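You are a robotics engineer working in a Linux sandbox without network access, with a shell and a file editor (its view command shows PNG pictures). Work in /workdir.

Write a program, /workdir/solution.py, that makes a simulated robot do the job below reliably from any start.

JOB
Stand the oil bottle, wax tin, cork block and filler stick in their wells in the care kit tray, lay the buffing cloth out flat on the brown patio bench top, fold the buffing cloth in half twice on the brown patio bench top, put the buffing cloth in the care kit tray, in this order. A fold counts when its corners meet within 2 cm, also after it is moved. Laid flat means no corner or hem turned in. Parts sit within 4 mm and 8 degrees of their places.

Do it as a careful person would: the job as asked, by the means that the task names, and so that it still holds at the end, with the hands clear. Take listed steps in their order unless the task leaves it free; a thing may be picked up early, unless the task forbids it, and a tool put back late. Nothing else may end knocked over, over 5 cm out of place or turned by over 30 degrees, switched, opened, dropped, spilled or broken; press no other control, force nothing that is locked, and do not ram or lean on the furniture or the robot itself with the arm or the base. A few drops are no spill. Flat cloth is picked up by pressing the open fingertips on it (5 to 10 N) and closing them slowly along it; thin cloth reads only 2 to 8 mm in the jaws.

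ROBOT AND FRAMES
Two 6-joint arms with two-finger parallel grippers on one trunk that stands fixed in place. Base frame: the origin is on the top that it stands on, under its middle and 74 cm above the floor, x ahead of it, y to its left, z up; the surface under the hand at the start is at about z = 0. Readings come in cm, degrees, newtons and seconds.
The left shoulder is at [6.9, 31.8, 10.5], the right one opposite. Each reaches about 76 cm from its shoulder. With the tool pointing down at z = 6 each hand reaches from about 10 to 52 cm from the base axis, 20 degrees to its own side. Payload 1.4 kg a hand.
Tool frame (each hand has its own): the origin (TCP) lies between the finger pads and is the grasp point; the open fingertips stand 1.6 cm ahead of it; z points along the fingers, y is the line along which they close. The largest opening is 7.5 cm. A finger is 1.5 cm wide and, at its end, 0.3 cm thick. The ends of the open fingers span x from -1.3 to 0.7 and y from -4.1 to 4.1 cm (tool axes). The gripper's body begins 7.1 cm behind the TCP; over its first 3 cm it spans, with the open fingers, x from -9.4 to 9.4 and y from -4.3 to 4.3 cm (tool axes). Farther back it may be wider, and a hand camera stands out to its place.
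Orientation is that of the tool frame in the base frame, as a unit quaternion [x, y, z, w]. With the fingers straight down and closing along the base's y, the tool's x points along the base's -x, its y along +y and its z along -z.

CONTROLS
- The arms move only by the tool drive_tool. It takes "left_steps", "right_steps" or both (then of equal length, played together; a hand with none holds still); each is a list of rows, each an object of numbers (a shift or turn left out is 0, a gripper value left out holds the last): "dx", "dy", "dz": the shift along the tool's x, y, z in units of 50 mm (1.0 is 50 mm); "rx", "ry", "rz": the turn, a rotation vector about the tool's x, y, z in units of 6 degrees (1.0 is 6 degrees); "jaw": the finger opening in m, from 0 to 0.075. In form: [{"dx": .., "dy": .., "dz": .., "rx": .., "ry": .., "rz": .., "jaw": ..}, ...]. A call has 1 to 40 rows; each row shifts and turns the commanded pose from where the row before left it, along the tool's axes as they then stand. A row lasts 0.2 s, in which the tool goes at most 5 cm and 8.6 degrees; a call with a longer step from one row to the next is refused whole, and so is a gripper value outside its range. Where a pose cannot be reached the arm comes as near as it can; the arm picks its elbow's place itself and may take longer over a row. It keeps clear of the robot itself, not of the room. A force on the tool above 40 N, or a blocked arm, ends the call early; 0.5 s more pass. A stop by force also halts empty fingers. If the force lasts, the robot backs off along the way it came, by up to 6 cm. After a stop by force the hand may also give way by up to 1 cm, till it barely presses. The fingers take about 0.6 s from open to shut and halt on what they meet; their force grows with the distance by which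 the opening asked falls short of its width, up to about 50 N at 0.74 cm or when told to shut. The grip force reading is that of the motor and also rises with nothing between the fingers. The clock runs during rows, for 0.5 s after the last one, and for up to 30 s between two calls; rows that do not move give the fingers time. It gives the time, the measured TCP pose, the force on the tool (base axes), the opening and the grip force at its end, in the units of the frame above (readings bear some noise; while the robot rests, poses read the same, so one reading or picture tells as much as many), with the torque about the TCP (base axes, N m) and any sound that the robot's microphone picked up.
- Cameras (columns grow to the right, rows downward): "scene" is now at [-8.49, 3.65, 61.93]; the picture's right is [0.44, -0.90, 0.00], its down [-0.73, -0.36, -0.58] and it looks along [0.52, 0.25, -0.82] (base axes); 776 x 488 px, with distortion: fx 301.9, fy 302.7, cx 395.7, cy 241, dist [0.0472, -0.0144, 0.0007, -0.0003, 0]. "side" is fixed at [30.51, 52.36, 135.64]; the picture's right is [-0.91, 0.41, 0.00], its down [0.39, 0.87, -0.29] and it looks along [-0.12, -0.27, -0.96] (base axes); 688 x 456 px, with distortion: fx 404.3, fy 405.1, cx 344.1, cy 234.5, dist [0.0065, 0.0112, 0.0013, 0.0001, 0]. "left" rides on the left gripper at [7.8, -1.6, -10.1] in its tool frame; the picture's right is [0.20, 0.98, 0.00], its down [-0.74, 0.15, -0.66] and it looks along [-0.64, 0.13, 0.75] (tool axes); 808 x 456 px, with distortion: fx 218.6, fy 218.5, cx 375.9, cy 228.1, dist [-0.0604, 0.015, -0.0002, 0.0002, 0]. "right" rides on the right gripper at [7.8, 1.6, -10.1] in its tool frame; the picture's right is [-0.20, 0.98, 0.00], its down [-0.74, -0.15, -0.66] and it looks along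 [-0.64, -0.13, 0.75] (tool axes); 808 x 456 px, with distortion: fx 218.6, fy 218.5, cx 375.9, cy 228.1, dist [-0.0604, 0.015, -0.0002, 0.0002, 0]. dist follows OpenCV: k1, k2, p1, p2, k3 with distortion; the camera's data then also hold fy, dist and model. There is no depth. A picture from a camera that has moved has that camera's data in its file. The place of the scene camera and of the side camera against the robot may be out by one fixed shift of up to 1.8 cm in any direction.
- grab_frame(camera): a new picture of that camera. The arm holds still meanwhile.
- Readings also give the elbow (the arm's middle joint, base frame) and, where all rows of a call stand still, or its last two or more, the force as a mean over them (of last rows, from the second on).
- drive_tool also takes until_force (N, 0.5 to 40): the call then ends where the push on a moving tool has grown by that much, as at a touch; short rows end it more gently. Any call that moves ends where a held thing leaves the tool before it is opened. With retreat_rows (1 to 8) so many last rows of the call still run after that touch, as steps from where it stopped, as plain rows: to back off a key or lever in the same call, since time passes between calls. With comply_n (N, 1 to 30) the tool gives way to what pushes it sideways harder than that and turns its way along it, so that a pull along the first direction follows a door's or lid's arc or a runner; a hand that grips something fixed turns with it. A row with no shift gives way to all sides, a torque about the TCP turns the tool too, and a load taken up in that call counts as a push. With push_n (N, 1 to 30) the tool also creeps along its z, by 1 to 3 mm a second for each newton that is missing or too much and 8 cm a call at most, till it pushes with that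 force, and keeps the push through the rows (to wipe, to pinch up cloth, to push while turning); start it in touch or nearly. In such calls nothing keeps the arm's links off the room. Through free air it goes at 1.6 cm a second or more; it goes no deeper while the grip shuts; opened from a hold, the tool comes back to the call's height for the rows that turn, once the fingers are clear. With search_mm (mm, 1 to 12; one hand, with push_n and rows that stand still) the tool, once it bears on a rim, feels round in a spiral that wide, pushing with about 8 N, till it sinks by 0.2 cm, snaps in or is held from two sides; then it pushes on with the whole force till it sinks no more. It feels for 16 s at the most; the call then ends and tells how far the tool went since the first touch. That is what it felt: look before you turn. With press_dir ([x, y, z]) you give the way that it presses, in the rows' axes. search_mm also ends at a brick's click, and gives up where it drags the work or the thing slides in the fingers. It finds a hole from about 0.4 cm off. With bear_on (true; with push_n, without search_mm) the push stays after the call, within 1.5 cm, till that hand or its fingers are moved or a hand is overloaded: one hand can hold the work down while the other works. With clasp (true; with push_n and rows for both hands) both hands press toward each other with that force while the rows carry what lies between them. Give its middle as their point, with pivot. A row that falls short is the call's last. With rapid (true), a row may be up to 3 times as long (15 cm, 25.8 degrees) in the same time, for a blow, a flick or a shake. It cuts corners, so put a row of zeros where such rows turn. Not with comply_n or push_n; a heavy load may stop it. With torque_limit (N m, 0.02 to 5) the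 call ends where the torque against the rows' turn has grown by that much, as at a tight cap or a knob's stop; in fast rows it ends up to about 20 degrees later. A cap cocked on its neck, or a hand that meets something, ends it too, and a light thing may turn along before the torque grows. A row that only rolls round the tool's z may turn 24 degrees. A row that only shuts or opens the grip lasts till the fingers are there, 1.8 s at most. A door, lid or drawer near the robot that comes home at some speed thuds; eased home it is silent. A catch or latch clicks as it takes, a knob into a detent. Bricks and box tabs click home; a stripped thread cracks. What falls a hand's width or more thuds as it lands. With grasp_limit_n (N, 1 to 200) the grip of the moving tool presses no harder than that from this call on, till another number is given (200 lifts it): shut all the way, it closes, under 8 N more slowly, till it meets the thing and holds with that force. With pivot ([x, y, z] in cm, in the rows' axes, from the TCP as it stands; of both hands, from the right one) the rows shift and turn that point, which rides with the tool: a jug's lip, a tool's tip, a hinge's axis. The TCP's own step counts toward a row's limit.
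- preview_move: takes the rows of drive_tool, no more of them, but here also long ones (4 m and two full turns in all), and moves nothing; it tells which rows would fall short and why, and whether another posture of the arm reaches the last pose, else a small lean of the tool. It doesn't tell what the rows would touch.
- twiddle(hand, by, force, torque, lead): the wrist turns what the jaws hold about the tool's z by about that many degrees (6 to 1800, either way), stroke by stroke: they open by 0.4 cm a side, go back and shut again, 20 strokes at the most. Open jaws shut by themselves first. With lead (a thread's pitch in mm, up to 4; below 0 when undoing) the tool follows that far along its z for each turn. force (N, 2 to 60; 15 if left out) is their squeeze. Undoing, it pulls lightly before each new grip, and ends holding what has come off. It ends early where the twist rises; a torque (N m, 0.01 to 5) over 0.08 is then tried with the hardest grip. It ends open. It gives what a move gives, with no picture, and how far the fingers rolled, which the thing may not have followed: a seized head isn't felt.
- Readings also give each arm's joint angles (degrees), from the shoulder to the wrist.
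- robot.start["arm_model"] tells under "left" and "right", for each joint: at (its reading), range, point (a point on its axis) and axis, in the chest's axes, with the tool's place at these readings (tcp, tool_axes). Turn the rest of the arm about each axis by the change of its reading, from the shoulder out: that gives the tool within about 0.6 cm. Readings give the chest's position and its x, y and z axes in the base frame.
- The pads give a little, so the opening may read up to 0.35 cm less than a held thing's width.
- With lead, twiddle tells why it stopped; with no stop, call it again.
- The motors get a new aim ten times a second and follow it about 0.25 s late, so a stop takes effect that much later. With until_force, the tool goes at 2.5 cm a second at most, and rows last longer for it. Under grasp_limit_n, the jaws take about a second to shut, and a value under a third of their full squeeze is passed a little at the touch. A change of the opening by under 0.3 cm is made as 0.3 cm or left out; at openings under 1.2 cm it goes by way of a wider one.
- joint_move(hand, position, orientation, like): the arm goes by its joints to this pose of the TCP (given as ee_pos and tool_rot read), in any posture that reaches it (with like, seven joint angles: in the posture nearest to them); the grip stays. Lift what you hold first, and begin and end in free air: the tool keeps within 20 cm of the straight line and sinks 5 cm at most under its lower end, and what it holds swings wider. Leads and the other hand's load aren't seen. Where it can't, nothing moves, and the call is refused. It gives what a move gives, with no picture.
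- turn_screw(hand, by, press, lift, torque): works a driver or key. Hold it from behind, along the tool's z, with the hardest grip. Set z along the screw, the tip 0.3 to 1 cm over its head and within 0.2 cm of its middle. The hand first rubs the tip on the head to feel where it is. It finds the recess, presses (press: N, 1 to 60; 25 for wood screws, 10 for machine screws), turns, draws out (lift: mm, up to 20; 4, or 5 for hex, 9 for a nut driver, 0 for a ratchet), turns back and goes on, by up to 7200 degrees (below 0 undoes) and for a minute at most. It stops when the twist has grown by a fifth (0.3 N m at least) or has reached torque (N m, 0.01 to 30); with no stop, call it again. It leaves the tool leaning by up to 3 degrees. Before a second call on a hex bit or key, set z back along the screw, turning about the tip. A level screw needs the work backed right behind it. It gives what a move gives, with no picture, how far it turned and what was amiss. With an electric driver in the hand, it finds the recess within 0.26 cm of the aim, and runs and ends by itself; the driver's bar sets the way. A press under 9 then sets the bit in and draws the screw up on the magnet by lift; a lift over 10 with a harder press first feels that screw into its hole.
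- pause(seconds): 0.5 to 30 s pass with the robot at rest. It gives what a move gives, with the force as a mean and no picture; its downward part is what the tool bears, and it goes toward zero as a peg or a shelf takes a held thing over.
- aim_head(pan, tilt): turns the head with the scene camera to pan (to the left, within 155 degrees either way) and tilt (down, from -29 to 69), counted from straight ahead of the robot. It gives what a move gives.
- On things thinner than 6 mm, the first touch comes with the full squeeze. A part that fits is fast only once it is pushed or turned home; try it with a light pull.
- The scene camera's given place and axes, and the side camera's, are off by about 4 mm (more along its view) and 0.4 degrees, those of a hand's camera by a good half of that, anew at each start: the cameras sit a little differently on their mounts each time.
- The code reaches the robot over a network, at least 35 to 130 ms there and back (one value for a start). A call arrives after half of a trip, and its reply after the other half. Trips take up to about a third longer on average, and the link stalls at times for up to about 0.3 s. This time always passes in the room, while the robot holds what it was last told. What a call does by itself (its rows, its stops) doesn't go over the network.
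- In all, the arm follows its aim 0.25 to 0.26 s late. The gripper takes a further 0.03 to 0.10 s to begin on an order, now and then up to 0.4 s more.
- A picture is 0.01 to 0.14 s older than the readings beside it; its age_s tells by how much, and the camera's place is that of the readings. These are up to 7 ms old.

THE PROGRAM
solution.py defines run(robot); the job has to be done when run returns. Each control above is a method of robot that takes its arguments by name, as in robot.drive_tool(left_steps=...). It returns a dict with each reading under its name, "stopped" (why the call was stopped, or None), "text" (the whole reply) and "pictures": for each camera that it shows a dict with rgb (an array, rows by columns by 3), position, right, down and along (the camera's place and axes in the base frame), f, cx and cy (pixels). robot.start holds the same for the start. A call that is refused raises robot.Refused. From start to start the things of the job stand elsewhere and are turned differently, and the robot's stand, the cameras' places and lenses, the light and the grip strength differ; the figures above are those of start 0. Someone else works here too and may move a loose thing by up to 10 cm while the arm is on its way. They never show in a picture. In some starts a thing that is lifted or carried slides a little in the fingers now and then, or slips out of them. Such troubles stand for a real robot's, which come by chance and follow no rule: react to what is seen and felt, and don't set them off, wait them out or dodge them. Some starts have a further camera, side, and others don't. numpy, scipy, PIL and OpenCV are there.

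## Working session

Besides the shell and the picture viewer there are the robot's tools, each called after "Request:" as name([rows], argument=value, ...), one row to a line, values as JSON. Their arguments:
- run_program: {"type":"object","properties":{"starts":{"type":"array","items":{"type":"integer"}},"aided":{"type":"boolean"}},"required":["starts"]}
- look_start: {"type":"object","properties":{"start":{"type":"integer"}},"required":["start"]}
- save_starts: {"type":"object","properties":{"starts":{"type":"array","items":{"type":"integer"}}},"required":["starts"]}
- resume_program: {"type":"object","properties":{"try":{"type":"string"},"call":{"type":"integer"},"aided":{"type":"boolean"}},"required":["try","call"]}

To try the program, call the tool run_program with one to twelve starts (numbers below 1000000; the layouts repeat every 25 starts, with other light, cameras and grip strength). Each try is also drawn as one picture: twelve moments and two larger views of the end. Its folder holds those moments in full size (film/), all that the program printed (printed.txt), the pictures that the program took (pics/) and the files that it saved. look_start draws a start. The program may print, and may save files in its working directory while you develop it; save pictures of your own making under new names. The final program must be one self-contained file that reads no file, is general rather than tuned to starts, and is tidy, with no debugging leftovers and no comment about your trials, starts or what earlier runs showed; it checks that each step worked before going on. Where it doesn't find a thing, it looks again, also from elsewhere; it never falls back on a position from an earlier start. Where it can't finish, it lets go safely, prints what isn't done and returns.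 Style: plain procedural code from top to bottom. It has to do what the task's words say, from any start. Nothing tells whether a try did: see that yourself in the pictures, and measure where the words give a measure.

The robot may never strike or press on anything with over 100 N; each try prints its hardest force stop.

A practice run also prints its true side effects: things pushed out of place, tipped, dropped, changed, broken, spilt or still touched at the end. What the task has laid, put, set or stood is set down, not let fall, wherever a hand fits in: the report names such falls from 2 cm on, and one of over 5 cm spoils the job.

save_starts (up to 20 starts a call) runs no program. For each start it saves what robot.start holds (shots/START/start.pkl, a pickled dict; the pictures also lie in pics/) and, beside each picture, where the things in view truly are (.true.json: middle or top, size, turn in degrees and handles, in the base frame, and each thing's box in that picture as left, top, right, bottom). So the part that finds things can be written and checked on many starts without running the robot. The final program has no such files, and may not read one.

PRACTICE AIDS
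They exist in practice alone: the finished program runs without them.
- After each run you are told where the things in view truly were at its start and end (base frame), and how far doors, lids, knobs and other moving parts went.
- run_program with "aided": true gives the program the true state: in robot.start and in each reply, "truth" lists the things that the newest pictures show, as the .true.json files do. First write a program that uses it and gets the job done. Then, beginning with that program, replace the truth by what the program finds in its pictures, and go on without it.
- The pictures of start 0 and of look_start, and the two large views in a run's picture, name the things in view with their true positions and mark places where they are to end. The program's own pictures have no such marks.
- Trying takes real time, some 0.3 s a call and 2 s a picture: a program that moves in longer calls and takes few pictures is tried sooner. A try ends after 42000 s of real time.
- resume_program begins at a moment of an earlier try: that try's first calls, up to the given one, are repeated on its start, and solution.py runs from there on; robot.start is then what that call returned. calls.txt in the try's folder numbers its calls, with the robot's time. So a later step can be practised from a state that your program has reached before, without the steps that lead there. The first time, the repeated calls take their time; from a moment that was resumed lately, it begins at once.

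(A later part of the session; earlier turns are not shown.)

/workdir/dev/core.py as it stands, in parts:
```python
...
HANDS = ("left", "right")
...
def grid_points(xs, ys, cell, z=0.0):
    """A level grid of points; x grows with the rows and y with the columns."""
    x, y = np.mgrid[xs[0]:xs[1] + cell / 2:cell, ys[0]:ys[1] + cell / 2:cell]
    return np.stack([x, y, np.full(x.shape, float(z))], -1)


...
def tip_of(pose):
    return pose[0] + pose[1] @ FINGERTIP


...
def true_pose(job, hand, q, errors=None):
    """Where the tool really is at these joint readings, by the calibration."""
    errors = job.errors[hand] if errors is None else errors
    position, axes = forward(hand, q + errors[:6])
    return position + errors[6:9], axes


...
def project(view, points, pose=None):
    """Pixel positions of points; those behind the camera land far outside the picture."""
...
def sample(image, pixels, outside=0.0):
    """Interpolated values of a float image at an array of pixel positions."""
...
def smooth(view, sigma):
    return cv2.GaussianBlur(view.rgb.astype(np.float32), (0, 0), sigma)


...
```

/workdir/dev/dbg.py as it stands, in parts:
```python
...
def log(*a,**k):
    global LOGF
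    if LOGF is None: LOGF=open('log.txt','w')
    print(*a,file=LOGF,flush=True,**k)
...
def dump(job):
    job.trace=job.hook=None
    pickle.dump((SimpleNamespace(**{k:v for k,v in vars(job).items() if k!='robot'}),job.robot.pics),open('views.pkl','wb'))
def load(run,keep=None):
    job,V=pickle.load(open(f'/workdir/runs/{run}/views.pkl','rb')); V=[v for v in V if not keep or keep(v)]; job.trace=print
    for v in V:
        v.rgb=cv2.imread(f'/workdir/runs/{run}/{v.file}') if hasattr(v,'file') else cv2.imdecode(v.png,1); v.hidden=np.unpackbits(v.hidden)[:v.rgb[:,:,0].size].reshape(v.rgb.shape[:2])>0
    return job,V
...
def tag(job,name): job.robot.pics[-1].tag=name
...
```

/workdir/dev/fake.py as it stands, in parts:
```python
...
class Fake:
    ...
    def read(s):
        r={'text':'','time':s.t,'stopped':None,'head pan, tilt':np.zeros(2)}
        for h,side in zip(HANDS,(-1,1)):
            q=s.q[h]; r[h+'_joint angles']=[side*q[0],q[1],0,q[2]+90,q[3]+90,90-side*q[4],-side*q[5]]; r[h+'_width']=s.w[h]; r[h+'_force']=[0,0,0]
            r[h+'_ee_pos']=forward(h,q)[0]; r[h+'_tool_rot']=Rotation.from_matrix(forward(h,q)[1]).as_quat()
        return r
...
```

View /workdir/dev/m1.png

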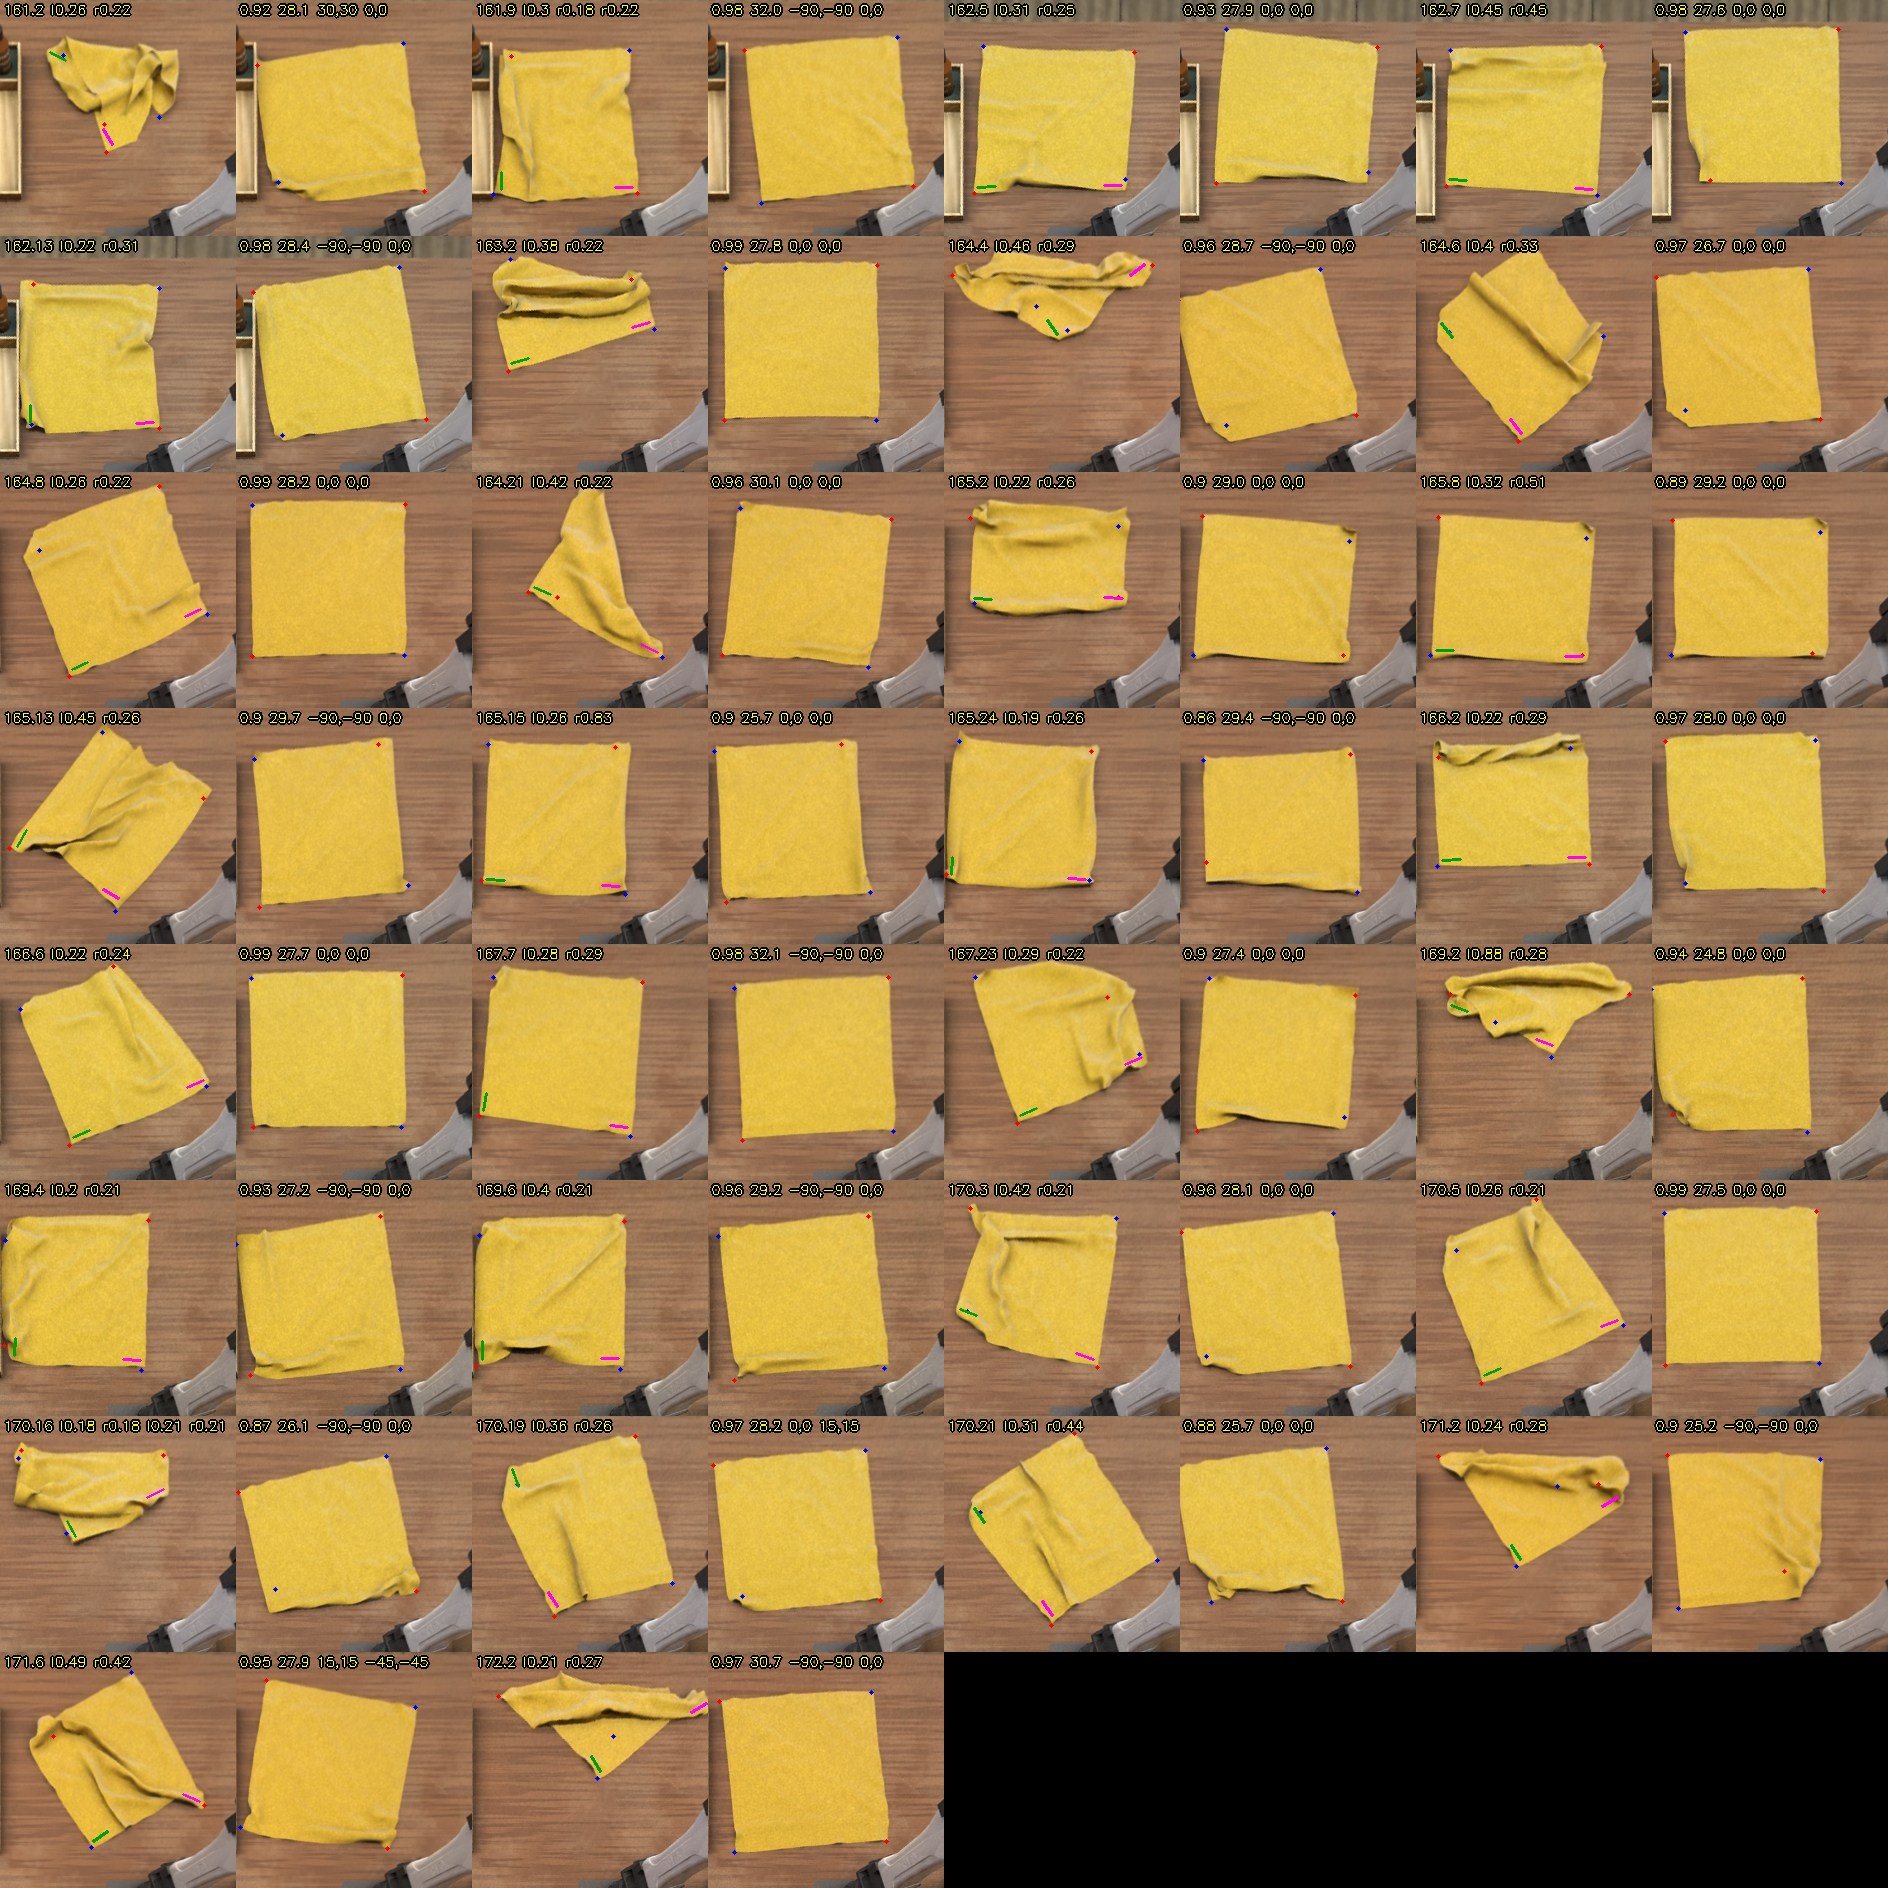

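```bash
cd /workdir/dev; cat > f1.py <<'E'
"""first-fold statistics"""
import glob,re,sys,numpy as np
np.set_printoptions(precision=1,suppress=True,linewidth=200)
for f in sorted(sum([glob.glob(f'../runs/{r}*/log.txt') for r in sys.argv[1].split(',')],[])):
    B=re.split(r'^@',open(f).read(),flags=re.M)[1:]
    for i,b in enumerate(B):
        if b.split()[1]=='fold' and B[i-1].split()[1]=='hang':
            C=lambda b:np.array(eval(b.splitlines()[1][5:])); F=C(B[i-3]); H=C(B[i-1]); E=C(b); m=F.mean(0); o=np.argsort(np.arctan2(F[:,1]-m[1],F[:,0]-m[0])%(2*np.pi)); F,H,E=F[o],H[o],E[o]
            print(f.split('/')[2][-3:],b.split()[0].ljust(2),'c%d'%o[0],'mid',m[:2],'z',F[:,2],'| L far-near',E[0]-E[1],'R',E[3]-E[2],'zB',E[1:3,2],'| hang',H[0]-H[1],H[3]-H[2],re.findall(r' w (\S+)$',B[i-3],re.M),re.search(r'tent (.*)',B[i-3])[1].replace(' ',''))
E
python3 f1.py 153; sed -n 72,82p src/76_fold.py
```

```text
161 14 c2 mid [ 34.5 -23.9] z [0.1 0.9 0.1 0.1] | L far-near [0.  0.1 0.1] R [0.  0.7 0.7] zB [0.1 0.1] | hang [ 1.5 -0.3  0.6] [0.1 0.5 0.4] ['0.33', '0.41'] [[14.7,14.5],[13.4,12.8]]
161 20 c1 mid [ 39.9 -30.4] z [0.1 0.2 0.1 0.6] | L far-near [ 0.5  0.6 -0.2] R [-1.7 -0.6  0. ] zB [0.3 0.1] | hang [ 0.   0.9 -1. ] [-0.3 -0.4  1.6] [] [[14.4,13.0],[12.3,11.8]]
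163 7  c1 mid [ 37.2 -17.4] z [1.2 0.2 0.4 0.1] | L far-near [-0.4 -0.7  1.4] R [-0.1 -0.3  0.2] zB [0.1 0.1] | hang [ 1.6 -0.6  1.1] [ 1.  -0.7  0.7] ['0.29', '0.22'] [[14.4,14.2],[13.4,12.9]]
163 13 c0 mid [ 38.5 -28.6] z [0.1 1.4 0.1 0.3] | L far-near [ 2.6  1.  -1.7] R [ 0.  -0.4 -0.5] zB [2.  0.6] | hang [-1.   0.9 -3. ] [-1.5 -0.3  0. ] [] [[12.9,12.7],[12.3,12.5]]
164 14 c3 mid [ 37.  -17.3] z [0.6 0.1 0.1 0.2] | L far-near [-0.9 -0.8  0.3] R [-0.2 -0.6  0.3] zB [0.2 0.3] | hang [-0.1 -1.   1.8] [ 1.3 -0.9  0.8] ['0.22', '0.22'] [[14.5,14.4],[13.2,13.1]]
164 28 c3 mid [ 35.5 -18.7] z [1.7 0.1 0.2 0.1] | L far-near [-1.1  0.1  0.9] R [ 0.1 -0.4  0.3] zB [0.4 0.1] | hang [1.5 0.2 2.2] [ 0.5 -0.5  0.3] ['0.22', '0.22'] [[14.6,14.0],[13.1,12.6]]
166 11 c3 mid [ 37.1 -17. ] z [1.1 0.1 0.9 0.1] | L far-near [-0.5 -0.5  1.2] R [0.3 0.1 0.7] zB [0.2 0.1] | hang [0.6 0.3 1.2] [ 1.7 -0.5  0.3] ['0.27', '0.27'] [[14.0,14.0],[13.6,13.2]]
166 17 c0 mid [ 39.2 -28.6] z [0.1 1.4 0.1 0.8] | L far-near [ 0.8 -0.3 -1.2] R [-1.7 -1.5 -0.7] zB [1.8 0.8] | hang [-0.4 -0.3 -1. ] [-0.6 -1.2  1.3] [] [[13.5,12.7],[12.9,11.8]]
167 15 c3 mid [ 35.4 -20.6] z [1.  0.2 0.2 0.2] | L far-near [-0.5 -0.5  1.1] R [ 0.  -0.4  0.3] zB [0.1 0.1] | hang [ 0.3 -0.4  1.5] [ 0.1 -0.3  0.5] ['0.22', '0.27'] [[14.1,13.8],[13.0,12.8]]
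168 11 c3 mid [ 36.4 -18.1] z [0.2 0.1 0.1 0.2] | L far-near [-0.3  0.1  0.2] R [ 0.2 -0.3  0.2] zB [0.1 0.1] | hang [1.6 0.2 1.6] [ 0.5 -0.3  0.7] ['0.2', '0.2'] [[14.7,14.4],[13.0,12.8]]
168 17 c0 mid [ 40.4 -28.6] z [0.1 0.3 0.1 0.3] | L far-near [ 0.6 -0.1 -0.2] R [-0.1 -0.3 -0.2] zB [0.6 0.3] | hang [-0.1  0.  -1.3] [-0.2  0.1 -0.1] [] [[12.7,11.4],[11.6,11.0]]
169 11 c3 mid [ 34.2 -17.5] z [1.9 1.3 0.1 0.8] | L far-near [-2.7  0.6  1.7] R [0.1 1.4 0.9] zB [0.1 0.1] | hang [1.8 0.5 3.8] [2.  1.  0.6] ['0.29', '0.26'] [[12.5,14.3],[13.0,13.1]]
169 26 c2 mid [ 35.7 -16.2] z [0.1 0.1 0.3 0.1] | L far-near [-0.2  0.1  0.2] R [-0.1  0.5  0.1] zB [0.1 0.5] | hang [-0.1  0.1  0.6] [1.8 0.4 0.3] ['0.29', '0.21'] [[14.0,14.4],[13.2,13.1]]
169 32 c3 mid [ 38.8 -29.6] z [0.1 0.2 0.5 0.4] | L far-near [ 0.   0.  -0.1] R [ 0.3 -0.3  0.2] zB [0.8 0.1] | hang [ 0.   0.8 -0.8] [ 0.7 -0.5 -0.1] [] [[12.3,13.4],[10.0,11.1]]
170 10 c3 mid [ 37.  -16.5] z [0.1 0.1 0.3 0.1] | L far-near [-0.3 -0.4  0.2] R [-0.1  0.2  0.3] zB [0.1 0.1] | hang [ 0.1 -0.9  1.6] [ 1.4 -0.1  0.8] ['0.31', '0.26'] [[14.3,14.5],[13.4,12.9]]
170 27 c2 mid [ 36.4 -17.3] z [0.3 0.3 0.1 0.1] | L far-near [6.1 6.  0. ] R [0.  0.6 0. ] zB [0.1 0.5] | hang [2.1 1.  0.3] [-0.1  0.4  0.8] ['0.23', '0.21'] [[13.0,13.9],[13.1,12.8]]
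171 18 c0 mid [ 36.4 -16.9] z [0.1 0.1 0.1 0.2] | L far-near [ 0.1 -0.5  0.3] R [ 0.1 -0.1  0.2] zB [0.1 0.1] | hang [ 1.9 -0.4  0.7] [0.3 0.2 0.6] ['0.38', '0.28'] [[14.5,14.5],[13.3,12.6]]
171 24 c0 mid [ 40.2 -29.7] z [0.2 0.1 0.1 0.4] | L far-near [-1.6 -1.5  0.1] R [-1.6 -1.4 -0.2] zB [0.6 0.3] | hang [ 0.1 -1.3  1.9] [ 0.5 -0.6  1.8] [] [[13.8,13.6],[10.9,11.5]]
172 8  c2 mid [ 34.5 -17.8] z [0.1 0.3 0.1 0.1] | L far-near [7.6 8.2 0. ] R [-0.3  0.7  0.2] zB [0.1 0.1] | hang [0.4 1.3 0.9] [0.1 0.6 0.7] ['0.21', '0.25'] [[13.0,13.5],[12.8,12.8]]
172 14 c2 mid [ 38.6 -27.9] z [0.1 0.1 0.1 0.3] | L far-near [-0.1 -0.6  0.2] R [-1.9 -0.4  0.1] zB [0.3 0.1] | hang [ 1.  -1.3  1. ] [ 0.4 -0.3  1.6] [] [[12.4,12.5],[11.6,11.5]]
        raise Trouble("the fold has come out askew")
    return shape


def fold_once(job, shape):
    """Fold the flat cloth by the middles of its side hems; the fold ends up towards the robot."""
    for _ in range(4):
        left, right, angle = facing_side(shape, 90)
        line = angle - 180
        spots = {"left": pinch_pose(job, "left", left + 1.6 * direction(line), line),
                 "right": pinch_pose(job, "right", right - 1.6 * direction(line), angle)}
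```

```bash
cd /workdir/dev; python3 - <<'E'
import glob,re,sys,numpy as np,pickle
from dbg import *
for f in sorted(glob.glob(f'../runs/153*/log.txt')):
    B=re.split(r'^@',open(f).read(),flags=re.M)[1:]; job,V=pickle.load(open(f.replace('log.txt','views.pkl'),'rb'))
    for i,b in enumerate(B):
        if b.split()[1]=='fold' and B[i-1].split()[1]=='hang' and float(b.split()[7])>.4:
            C=lambda b:np.array(eval(b.splitlines()[1][5:])); F=C(B[i-3]); H=C(B[i-1]); m=F.mean(0); o=np.argsort(np.arctan2(F[:,1]-m[1],F[:,0]-m[0])%(2*np.pi)); H=H[o]; E=C(b)[o]
            v=[v for v in V if v.tag.startswith('hang'+B[i-1].split()[0])][0]; P={h:true_pose(job,h,v.arms[h]) for h in HANDS}
            print(f.split('/')[2][-3:],job.tray[0][:2].round(),job.edge,'x-edge T,B,B,T',(H[:,0]-job.edge).round(1),'z',H[:,2],*[(tip_of(P[h])-(job.edge,0,0)).round(1) for h in HANDS],v.arms['left'].round(),(E[1]-E[0]).round(1))
E
```

```text
161 [33. 12.] 62.25 x-edge T,B,B,T [ 1.  -0.5  0.5  0.5] z [5.6 5.  4.1 4.5] [ 0.6 -6.5 20.6] [  1.3 -39.7  19.9] [-39.  49. -49. -63.  10. -67.] [ 0.  -0.1 -0.1]
163 [33. 17.] 62.5 x-edge T,B,B,T [3.  1.4 0.8 1.8] z [4.9 3.8 4.1 4.8] [ 1.2 -2.6 20.1] [  2.4 -35.8  20. ] [-39.  48. -49. -59.  15. -72.] [ 0.4  0.7 -1.4]
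164 [33. 17.] 62.25 x-edge T,B,B,T [ 1.2  1.4 -0.5  0.8] z [5.6 3.8 4.2 5. ] [ 0.4 -2.9 19.9] [  3.  -36.1  20.2] [-39.  48. -48. -59.  16. -69.] [ 0.9  0.8 -0.3]
164 [33. 17.] 62.25 x-edge T,B,B,T [ 3.5  2.  -0.2  0.2] z [6.2 4.  4.5 4.8] [ 0.5 -3.1 20.4] [  2.9 -36.2  20.2] [-38.  48. -49. -58.  12. -68.] [ 1.1 -0.1 -0.9]
166 [33. 13.] 62.75 x-edge T,B,B,T [2.  1.5 0.5 2.2] z [5.7 4.5 4.4 4.7] [ 1.  -2.8 20.4] [  1.9 -35.5  20.4] [-39.  48. -48. -60.  17. -70.] [ 0.5  0.5 -1.2]
167 [33. 17.] 62.5 x-edge T,B,B,T [1.4 1.1 0.7 0.8] z [6.2 4.7 4.  4.5] [ 0.4 -3.6 20.8] [  1.5 -35.7  20. ] [-38.  47. -50. -56.  12. -68.] [ 0.5  0.5 -1.1]
168 [33. 22.] 63.0 x-edge T,B,B,T [ 1.5 -0.1 -0.9 -0.4] z [5.3 3.7 3.5 4.2] [ 0.5 -3.8 19.7] [  1.4 -35.7  19.5] [-39.  47. -48. -57.  15. -68.] [ 0.3 -0.1 -0.2]
169 [21. 16.] 62.75 x-edge T,B,B,T [ 2.2  0.4 -1.   1. ] z [7.7 3.9 4.  4.6] [ 1.1 -3.3 20.2] [  1.7 -35.5  20. ] [-39.  48. -49. -59.  15. -70.] [ 2.7 -0.6 -1.7]
169 [21. 16.] 62.75 x-edge T,B,B,T [ 1.7  1.8 -1.6  0.1] z [5.2 4.6 4.4 4.7] [ 1.3 -3.3 19.8] [  1.8 -35.7  20.2] [-39.  48. -49. -59.  16. -70.] [ 0.2 -0.1 -0.2]
170 [33. 22.] 62.5 x-edge T,B,B,T [0.6 0.5 1.4 2.8] z [5.2 3.6 4.3 5.1] [ 1.4 -2.9 19.7] [  1.8 -34.9  20.3] [-39.  47. -48. -58.  16. -73.] [ 0.3  0.4 -0.2]
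170 [33. 22.] 62.5 x-edge T,B,B,T [ 0.7 -1.4  0.9  0.8] z [4.8 4.5 3.8 4.6] [ 1.1 -3.  19.8] [  1.6 -34.6  19.8] [-39.  47. -48. -58.  15. -73.] [-6.1 -6.   0. ]
171 [35.  5.] 62.0 x-edge T,B,B,T [ 1.6 -0.3  0.9  1.2] z [4.7 4.  4.2 4.8] [ 1.2 -2.8 20. ] [  1.9 -36.   20.1] [-37.  49. -49. -57.  12. -69.] [-0.1  0.5 -0.3]
172 [33. 17.] 62.0 x-edge T,B,B,T [1.4 1.  1.  1.1] z [6.3 5.4 4.4 5.1] [ 0.9 -2.9 21.1] [  1.8 -35.4  20.2] [-36.  49. -50. -57.  10. -70.] [-7.6 -8.2  0. ]
```

```bash
cd /workdir/runs; for s in 164 171; do grep -B9 -A3 "STOPPED.*force" 153_start$s/log.txt | cut -c1-260; echo; done; grep -B8 -A2 "SHORT" 153_start165/log.txt | cut -c1-330; grep -B12 "get hold of the cloth$" 153_start16[148]/log.txt | cut -c1-200 | grep -v press
```

```text
lay [[49.0, -7.0], [18.0, -18.0]] -71 False
aim left [-0.1  0.2  0. ] [-0.39  0.75  0.01 -0.09] 49 0.2
aim right [0.21 0.73 0.  ] [ 0.04  0.06 -0.08 -0.46] 28 0.2
  press {'left': 7.0, 'right': 7.0} (array([-0.2,  0.1,  0.3]), [-0.4, 0.2, 9.2]) (array([ 0.1,  0. , -0.1]), [-0.9, 1.7, 10.2])
  pinch left [46. -9.] yaw -71 tilt 28 off [-0.5  0.1  0.3] w 0.0
  pinch right [ 21.4 -19. ] yaw -41 tilt 12 off [-0.3  0.  -0. ] w 0.44
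  press {'left': 7.0} (array([-0.1, -0.1,  0.4]), [1.7, -3.1, 12.5])
  pinch left [45.6 -9.5] yaw -71 tilt 28 off [-0.1 -0.2  0.5] w 0.4
apart 24.5 [(0, 0), (30, 30)]
STOPPED drive_tool stopped in row 2 (left hand): the force on the tool passed its limit at 40 N (the readings are from after the stop); the commanded pose is now the measured one
TROUBLE stopped in row 2 (left hand): the force on the tool passed its limit at 40 N (the readings are from after the stop); the commanded pose is now the measured one
@18 flat call 456 t 888 open 0.47 cover 0.50
   C [[37.2, 2.8, 0.2], [36.3, -22.4, 0.1], [35.3, -32.6, 0.5], [36.5, 1.9, 0.5]]

  pinch left [ 30.6 -19. ] yaw -59 tilt 24 off [-0.  -0.4  0.7] w 0.24
  pinch right [ 42.2 -40.6] yaw 31 tilt 0 off [-0.4  0.4 -0.2] w 0.28
apart 25.2 [(-90, -90), (0, 0)]
@3 flat call 277 t 508 open 0.9 cover 0.94 sides [36.2 31.4 32.7 36. ] gaps [1.  0.1 3.5 1.7] shear -1.8
   C [[26.2, -26.5, 0.4], [52.1, -34.8, 0.1], [53.0, 0.5, 0.1], [17.7, -2.2, 0.1]]
hold 33.0
lay [[53.0, 0.0], [52.0, -35.0]] -2 True
aim left [-0.19 -0.6   0.  ] [-0.08 -0.03  0.05 -0.1 ] 44 0.2
aim right [ 0.2  -0.56  0.  ] [ 0.1   0.09 -0.07 -0.85] 48 0.2
STOPPED drive_tool stopped in row 5 (left hand): the force on the tool passed its limit at 40 N (the readings are from after the stop); the commanded pose is now the measured one
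TROUBLE stopped in row 5 (left hand): the force on the tool passed its limit at 40 N (the readings are from after the stop); the commanded pose is now the measured one
@4 flat call 286 t 527 open 0.9 cover 0.94 sides [36.2 31.5 32.8 36. ] gaps [0.9 0.1 3.5 1.8] shear -1.8
   C [[26.2, -26.5, 0.4], [52.1, -34.7, 0.1], [53.0, 0.5, 0.1], [17.7, -2.2, 0.1]]

   C [[54.2, -26.9, 0.5], [52.1, 2.3, 1.1], [17.3, 0.2, 0.1], [20.8, -33.5, 0.1]]
hold 30.1
lay [[18.0, -0.0], [54.0, 2.0]] 94 True
aim left [ 0.2 -0.3  0. ] [-0.02 -0.03 -0.05  0.16] 21 0.2
aim right [ 0.69 -0.47  0.  ] [-0.09 -0.04 -0.06 -0.35] 48 0.3
  press {'left': 7.0, 'right': 7.0} (array([-0.2,  0.4,  0.1]), [0.8, -0.3, 9.3]) (array([-0. , -0.1, -0.1]), [-7.5, -4.8, 6.4])
  pinch left [20.6 -2. ] yaw 49 tilt 4 off [-0.1  0.6  0.1] w 0.13
  pinch right [50.6  1. ] yaw -266 tilt 32 off [-0.3 -0.3  0. ] w 0.22
SHORT ["left hand out of reach, approached as far as the arm can: row 1 (row 1: the arm can't take that pose from this posture; short by 0.0 cm and 4.0 degrees)"] [[19.0, -1.0, 2.0], [50.0, 1.0, 2.0]] [[62.0, 16.0, 0.0, 110.0, 54.0, 93.0, 110.0], [30.0, 54.0, 0.0, 51.0, 57.0, 61.0, -56.0]]
TROUBLE left hand out of reach, approached as far as the arm can: row 1 (row 1: the arm can't take that pose from this posture; short by 0.0 cm and 4.0 degrees)
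@22 flat call 508 t 981 open 0.88 cover 0.94 sides [34.7 32.3 35.7 32.1] gaps [0.7 1.3 0.3 0.5] shear 1.4
153_start161/log.txt-aim left [-0.38  0.08  0.  ] [-0.01  0.01  0.03 -0.01] 34 0.1
153_start161/log.txt-aim right [ 0.89 -0.33  0.  ] [-0.06 -0.07 -0.06 -0.5 ] 36 0.2
153_start161/log.txt-STOPPED drive_tool stopped in row 7 (left hand): the held thing left the tool; the commanded pose is now the measured one
153_start161/log.txt-  pinch left [19.6 -9. ] yaw 0 tilt 0 off [ 0.2 -0.8  0.5] w 0.18
153_start161/log.txt-  pinch right [ 19.2 -31.6] yaw 0 tilt 24 off [-0.3  0.5  0.4] w 0.37
153_start161/log.txt-  pinch left [20.1 -9.3] yaw 0 tilt 0 off [-0.2 -0.7  0.5] w 0.18
153_start161/log.txt-STOPPED drive_tool stopped in row 7 (left hand): the held thing left the tool; the commanded pose is now the measured one
153_start161/log.txt-STOPPED drive_tool stopped in row 1 (left hand): the held thing left the tool; the commanded pose is now the measured one
153_start161/log.txt-  pinch left [20.7 -9.5] yaw 0 tilt 0 off [ 0.  -0.1  0.5] w 0.18
153_start161/log.txt:TROUBLE the fingers don't get hold of the cloth
--
153_start164/log.txt-lay [[53.0, 0.0], [57.0, -31.0]] 7 True
153_start164/log.txt-aim left [-0.06 -0.28  0.  ] [-0.75  0.22  0.25 -0.47] 42 0.4
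153_start164/log.txt-aim right [-0.63  0.51  0.  ] [ 0.09  0.2  -0.05 -0.76] 61 0.5
153_start164/log.txt-STOPPED drive_tool stopped in row 7 (left hand): the held thing left the tool; the commanded pose is now the measured one
153_start164/log.txt-  pinch left [53.  -2.6] yaw 7 tilt 32 off [ 0.  -0.1  0.4] w 0.18
153_start164/log.txt-  pinch right [ 55.6 -30.2] yaw -8 tilt 12 off [-0.6 -0.1 -0.3] w 0.15
153_start164/log.txt-  pinch left [52.9 -3.2] yaw 7 tilt 32 off [ 0.4 -1.1  0.5] w 0.29
153_start164/log.txt-  pinch right [ 55.2 -29.7] yaw -8 tilt 12 off [-0.6 -0.2 -0.2] w 0.11
153_start164/log.txt-  pinch right [ 54.9 -29.2] yaw -8 tilt 12 off [-0.7 -0.3 -0.2] w 0.0
153_start164/log.txt:TROUBLE the fingers don't get hold of the cloth
--
153_start168/log.txt-lay [[53.0, -3.0], [26.0, -11.0]] -74 False
153_start168/log.txt-aim left [ 0.1  -0.07  0.  ] [-0.82  0.44 -0.24 -0.83] 35 0.6
153_start168/log.txt-aim right [1.89 0.4  0.  ] [-0.14  2.72 -0.72 -0.96] 69 0.3
153_start168/log.txt-STOPPED drive_tool stopped in row 6 (right hand): the held thing left the tool; the commanded pose is now the measured one
153_start168/log.txt-  pinch left [50.4 -5.4] yaw -74 tilt 28 off [-0.7 -0.3  0.4] w 0.2
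153_start168/log.txt-  pinch right [ 26.8 -12.6] yaw -74 tilt 0 off [-0.3 -0.3 -0.1] w 0.0
153_start168/log.txt-STOPPED drive_tool stopped in row 7 (right hand): the held thing left the tool; the commanded pose is now the measured one
153_start168/log.txt-  pinch right [ 27.4 -12.7] yaw -74 tilt 0 off [-0.4 -0.4 -0.1] w 0.0
153_start168/log.txt-  pinch right [ 28.  -12.8] yaw -74 tilt 0 off [-0.7 -0.4 -0. ] w 0.0
153_start168/log.txt:TROUBLE the fingers don't get hold of the cloth
```

```bash
cd /workdir/dev; grep -n "def hide_part" -A10 src/60_part_sight.py; grep -n "def follow_tray" -A28 src/*.py | cut -d- -f3-; cat > t143.py <<'E'
from show import *
for d in sorted(glob.glob('/workdir/runs/*_start1[0-9][0-9]')):
    run=d.split('/')[-1]
    if run[:3] not in('042','115','117','145','153'): continue
    try: job,V=pickle.load(open(d+'/views.pkl','rb'))
    except: continue
    V=[v for v in V if v.cam=='scene' and v.tag and hasattr(v,'file') and -25<v.truth['buffing cloth']['centre'][1]<-15 and v.truth['buffing cloth']['lies_open']>.45]
    if not V: continue
    v=V[0]; v.rgb=cv2.imread(d+'/'+v.file); t=[t for n,t in v.truth.items() if n=='care kit tray'][0]
    c=np.array(t['centre'][:2])
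    G=grid_points((c[0]-15,c[0]+6),(c[1]-13,c[1]+11),.3,1.5); Cc=np.array(v.truth['buffing cloth']['centre']); H=grid_points((Cc[0]-4,Cc[0]+4),(Cc[1]-4,Cc[1]+4),.3,.5)
    r,g,b=cv2.split(smooth(v,.7)); Y=(g-b-.39*(r-b))/(g+b+12)/.16; S=(g-b)/(g+b+12)
    print(run,c,'tray Y',np.percentile(sample(Y,project(v,G)),[50,95,99.5]),'cloth',np.percentile(sample(Y,project(v,H)),[5,50]),'| S tray',np.percentile(sample(S,project(v,G)),[50,95,99.5]),np.percentile(sample(S,project(v,H)),[5,50]))
E
python3 t143.py
```

```text
135:def hide_part(view, part, pose):
136-    """Mark the pixels that a part covers."""
137-    pixels = project(view, place_points(pose, part_hull(part)))
138-    view.hidden = cv2.fillConvexPoly(view.hidden.astype(np.uint8), cv2.convexHull(pixels.astype(np.int32)), 1) > 0
139-
140-
141-def lying_pose(part, middle, yaw):
142-    """The pose of a round part that lies over this point of the ground, its top towards a heading."""
143-    axes = rot_z(yaw) @ rot_y(90)
144-    return middle + part.size[0] * UP - axes[:, 2] * part.height / 2, axes
145-
src/64_stand.py:144:def follow_tray(job, view):
    """Keep track of the tray, should it have been moved."""
    for part in PARTS:
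        if part.name in job.places:
            hide_part(view, part, job.places[part.name])
    seen_from = view.pose
    match = fit_to_tray(view, job.tray, (0.5, 0.5), (6, 4, 3, 2))
    view.pose = seen_from
    tray = tray_in_view(match, job.tray) if match else spot_tray(view)
    view.hidden[:] = False
    if not tray:
        raise Trouble("the tray isn't in sight")
    job.trace("tray", tray[0] - job.tray[0])
    for part in PARTS:
        if part.name in job.places and is_seated(job, part):
            job.places[part.name] = compose(tray, compose(invert(job.tray), job.places[part.name]))
    job.tray = tray


def find_part(job, view, part):
    """A part's pose in a picture: where it was last known, else in its well, else anywhere; or None."""
    for guess in filter(None, (job.places.get(part.name), seat_pose(job, part))):
        place, agreement = refit(job, view, part, guess, 0.15, 0.5, 2)
        score = likeness(job, view, bench_colours(job, view), part, place[0][None], place[1], 1)[0]
        job.trace("known", part.name, round(agreement, 2), round(score, 2))
        if agreement > 0.5 and score > 0.25:
            return place
    return spot_part(job, view, part) or (spot_part(job, view, part, lying=True) if len(part.size) == 1 else None)
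Traceback (most recent call last):
  File "/workdir/dev/t143.py", line 10, in <module>
    c=np.array(t['centre'][:2])
               ~^^^^^^^^^^
KeyError: 'centre'
```

```bash
cd /workdir/dev; sed -i "s/c=np.array(t\['centre'\]\[:2\])/c=np.array(t['centre'][:2]) if 'centre' in t else np.array(t['top'][:2])+(3.9,0)/" t143.py; python3 t143.py
```

```text
042_start101 [32.4 17. ] tray Y [0.28 0.32 0.34] cloth [0.99 1.21] | S tray [0.13 0.16 0.17] [0.34 0.41]
042_start102 [32.4 17. ] tray Y [0.35 0.4  0.42] cloth [0.98 1.27] | S tray [0.15 0.18 0.19] [0.34 0.43]
042_start104 [32.4 17. ] tray Y [0.32 0.37 0.39] cloth [1.21 1.3 ] | S tray [0.16 0.19 0.2 ] [0.43 0.46]
042_start105 [32.5 17. ] tray Y [0.34 0.39 0.41] cloth [0.83 1.16] | S tray [0.17 0.19 0.2 ] [0.31 0.41]
042_start108 [27.4 12. ] tray Y [0.31 0.36 0.38] cloth [0.95 1.34] | S tray [0.14 0.16 0.17] [0.33 0.45]
042_start109 [32.5 17. ] tray Y [0.44 0.5  0.52] cloth [0.96 1.33] | S tray [0.16 0.18 0.19] [0.32 0.43]
115_start125 [32.4 16.9] tray Y [0.39 0.44 0.48] cloth [1.17 1.37] | S tray [0.16 0.18 0.21] [0.38 0.44]
115_start126 [32.4 17. ] tray Y [0.3  0.35 0.37] cloth [0.85 1.35] | S tray [0.15 0.18 0.19] [0.31 0.47]
115_start127 [32.4 17. ] tray Y [0.28 0.33 0.37] cloth [1.02 1.17] | S tray [0.13 0.16 0.23] [0.35 0.39]
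115_start128 [32.5 22. ] tray Y [0.35 0.39 0.41] cloth [1.12 1.31] | S tray [0.15 0.17 0.19] [0.38 0.43]
115_start129 [32.5 17. ] tray Y [0.34 0.39 0.4 ] cloth [0.86 1.27] | S tray [0.18 0.2  0.21] [0.33 0.49]
115_start130 [32.5 17. ] tray Y [0.3  0.34 0.36] cloth [1.15 1.29] | S tray [0.15 0.17 0.18] [0.4  0.45]
115_start131 [27.5 12. ] tray Y [0.34 0.37 0.39] cloth [0.77 1.35] | S tray [0.15 0.17 0.18] [0.28 0.46]
115_start132 [32.4 17. ] tray Y [0.35 0.42 0.45] cloth [0.98 1.25] | S tray [0.16 0.18 0.19] [0.36 0.42]
115_start133 [27.5 12. ] tray Y [0.37 0.41 0.43] cloth [0.85 1.29] | S tray [0.14 0.16 0.17] [0.27 0.41]
115_start134 [32.4 17. ] tray Y [0.31 0.35 0.38] cloth [0.84 1.29] | S tray [0.14 0.16 0.18] [0.29 0.43]
115_start135 [32.5 17. ] tray Y [0.37 0.42 0.44] cloth [1.27 1.35] | S tray [0.18 0.21 0.23] [0.45 0.48]
115_start136 [32.4 12. ] tray Y [0.39 0.45 0.47] cloth [1.11 1.44] | S tray [0.15 0.17 0.18] [0.36 0.47]
117_start137 [27.4 12. ] tray Y [0.28 0.33 0.35] cloth [1.06 1.2 ] | S tray [0.15 0.17 0.18] [0.38 0.43]
117_start138 [32.4 17. ] tray Y [0.36 0.41 0.42] cloth [0.93 1.28] | S tray [0.15 0.17 0.18] [0.33 0.44]
117_start139 [32.4 17. ] tray Y [0.38 0.42 0.44] cloth [0.8  1.23] | S tray [0.15 0.17 0.18] [0.28 0.4 ]
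117_start140 [32.4 17. ] tray Y [0.37 0.41 0.43] cloth [0.71 1.18] | S tray [0.16 0.19 0.2 ] [0.26 0.41]
117_start141 [32.4 17. ] tray Y [0.37 0.41 0.53] cloth [0.96 1.35] | S tray [0.17 0.19 0.34] [0.35 0.47]
117_start142 [32.5 17. ] tray Y [0.33 0.38 0.42] cloth [1.13 1.31] | S tray [0.15 0.18 0.19] [0.39 0.44]
117_start143 [32.6 22. ] tray Y [0.32 0.37 0.4 ] cloth [1.12 1.34] | S tray [0.14 0.17 0.18] [0.38 0.45]
117_start145 [32.5 22. ] tray Y [0.33 0.38 0.4 ] cloth [0.99 1.3 ] | S tray [0.15 0.17 0.18] [0.34 0.43]
117_start146 [32.4 17. ] tray Y [0.34 0.39 0.42] cloth [0.83 1.24] | S tray [0.15 0.17 0.18] [0.28 0.41]
117_start147 [32.4 17. ] tray Y [0.37 0.42 0.44] cloth [0.93 1.26] | S tray [0.17 0.2  0.2 ] [0.33 0.44]
117_start148 [32.4 17. ] tray Y [0.37 0.41 0.43] cloth [1.11 1.32] | S tray [0.15 0.18 0.18] [0.37 0.43]
145_start150 [32.4 17. ] tray Y [0.39 0.45 0.46] cloth [1.29 1.37] | S tray [0.17 0.19 0.2 ] [0.43 0.46]
145_start151 [32.4 17. ] tray Y [0.43 0.48 0.5 ] cloth [1.22 1.4 ] | S tray [0.19 0.21 0.23] [0.42 0.48]
145_start152 [32.4 17. ] tray Y [0.34 0.39 0.45] cloth [0.81 1.24] | S tray [0.15 0.17 0.28] [0.29 0.41]
145_start153 [32.5 22. ] tray Y [0.35 0.39 0.42] cloth [0.89 1.26] | S tray [0.13 0.16 0.17] [0.29 0.4 ]
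145_start154 [32.4 17. ] tray Y [0.36 0.39 0.41] cloth [1.06 1.34] | S tray [0.15 0.17 0.18] [0.35 0.43]
145_start155 [32.5 17. ] tray Y [0.36 0.42 0.44] cloth [1.03 1.31] | S tray [0.16 0.18 0.19] [0.35 0.44]
145_start156 [27.4 12. ] tray Y [0.36 0.41 0.43] cloth [1.27 1.34] | S tray [0.15 0.17 0.18] [0.41 0.43]
145_start157 [32.4 17. ] tray Y [0.34 0.4  0.42] cloth [0.74 1.35] | S tray [0.14 0.17 0.19] [0.25 0.44]
145_start158 [27.4 12. ] tray Y [0.3  0.35 0.37] cloth [1.22 1.3 ] | S tray [0.15 0.17 0.18] [0.42 0.45]
145_start160 [32.6 16.9] tray Y [0.31 0.35 0.41] cloth [1.07 1.31] | S tray [0.16 0.18 0.36] [0.39 0.46]
153_start161 [32.4 12. ] tray Y [0.37 0.41 0.44] cloth [1.16 1.37] | S tray [0.15 0.18 0.19] [0.38 0.45]
153_start162 [27.4 12. ] tray Y [0.32 0.37 0.39] cloth [1.13 1.37] | S tray [0.12 0.15 0.16] [0.36 0.43]
153_start163 [32.5 17. ] tray Y [0.33 0.36 0.39] cloth [0.8  1.25] | S tray [0.14 0.16 0.17] [0.28 0.44]
153_start164 [32.3 16.9] tray Y [0.3  0.35 0.37] cloth [1.18 1.29] | S tray [0.15 0.17 0.18] [0.41 0.44]
153_start165 [32.4 17. ] tray Y [0.3  0.35 0.38] cloth [1.17 1.27] | S tray [0.14 0.16 0.18] [0.39 0.43]
153_start166 [32.4 17. ] tray Y [0.36 0.41 0.44] cloth [1.21 1.32] | S tray [0.14 0.16 0.17] [0.39 0.42]
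153_start167 [32.5 16.8] tray Y [0.34 0.39 0.41] cloth [1.1  1.24] | S tray [0.15 0.17 0.18] [0.37 0.41]
153_start168 [32.6 22. ] tray Y [0.3  0.36 0.39] cloth [1.02 1.31] | S tray [0.13 0.16 0.17] [0.34 0.43]
153_start169 [32.5 17. ] tray Y [0.38 0.44 0.46] cloth [1.31 1.39] | S tray [0.16 0.18 0.19] [0.43 0.45]
153_start170 [32.5 22. ] tray Y [0.33 0.37 0.39] cloth [1.13 1.28] | S tray [0.14 0.16 0.17] [0.38 0.42]
153_start171 [32.4 17. ] tray Y [0.33 0.37 0.39] cloth [0.8 1.3] | S tray [0.16 0.18 0.19] [0.29 0.47]
153_start172 [32.4 17. ] tray Y [0.31 0.36 0.39] cloth [1.16 1.27] | S tray [0.15 0.18 0.19] [0.41 0.44]
```

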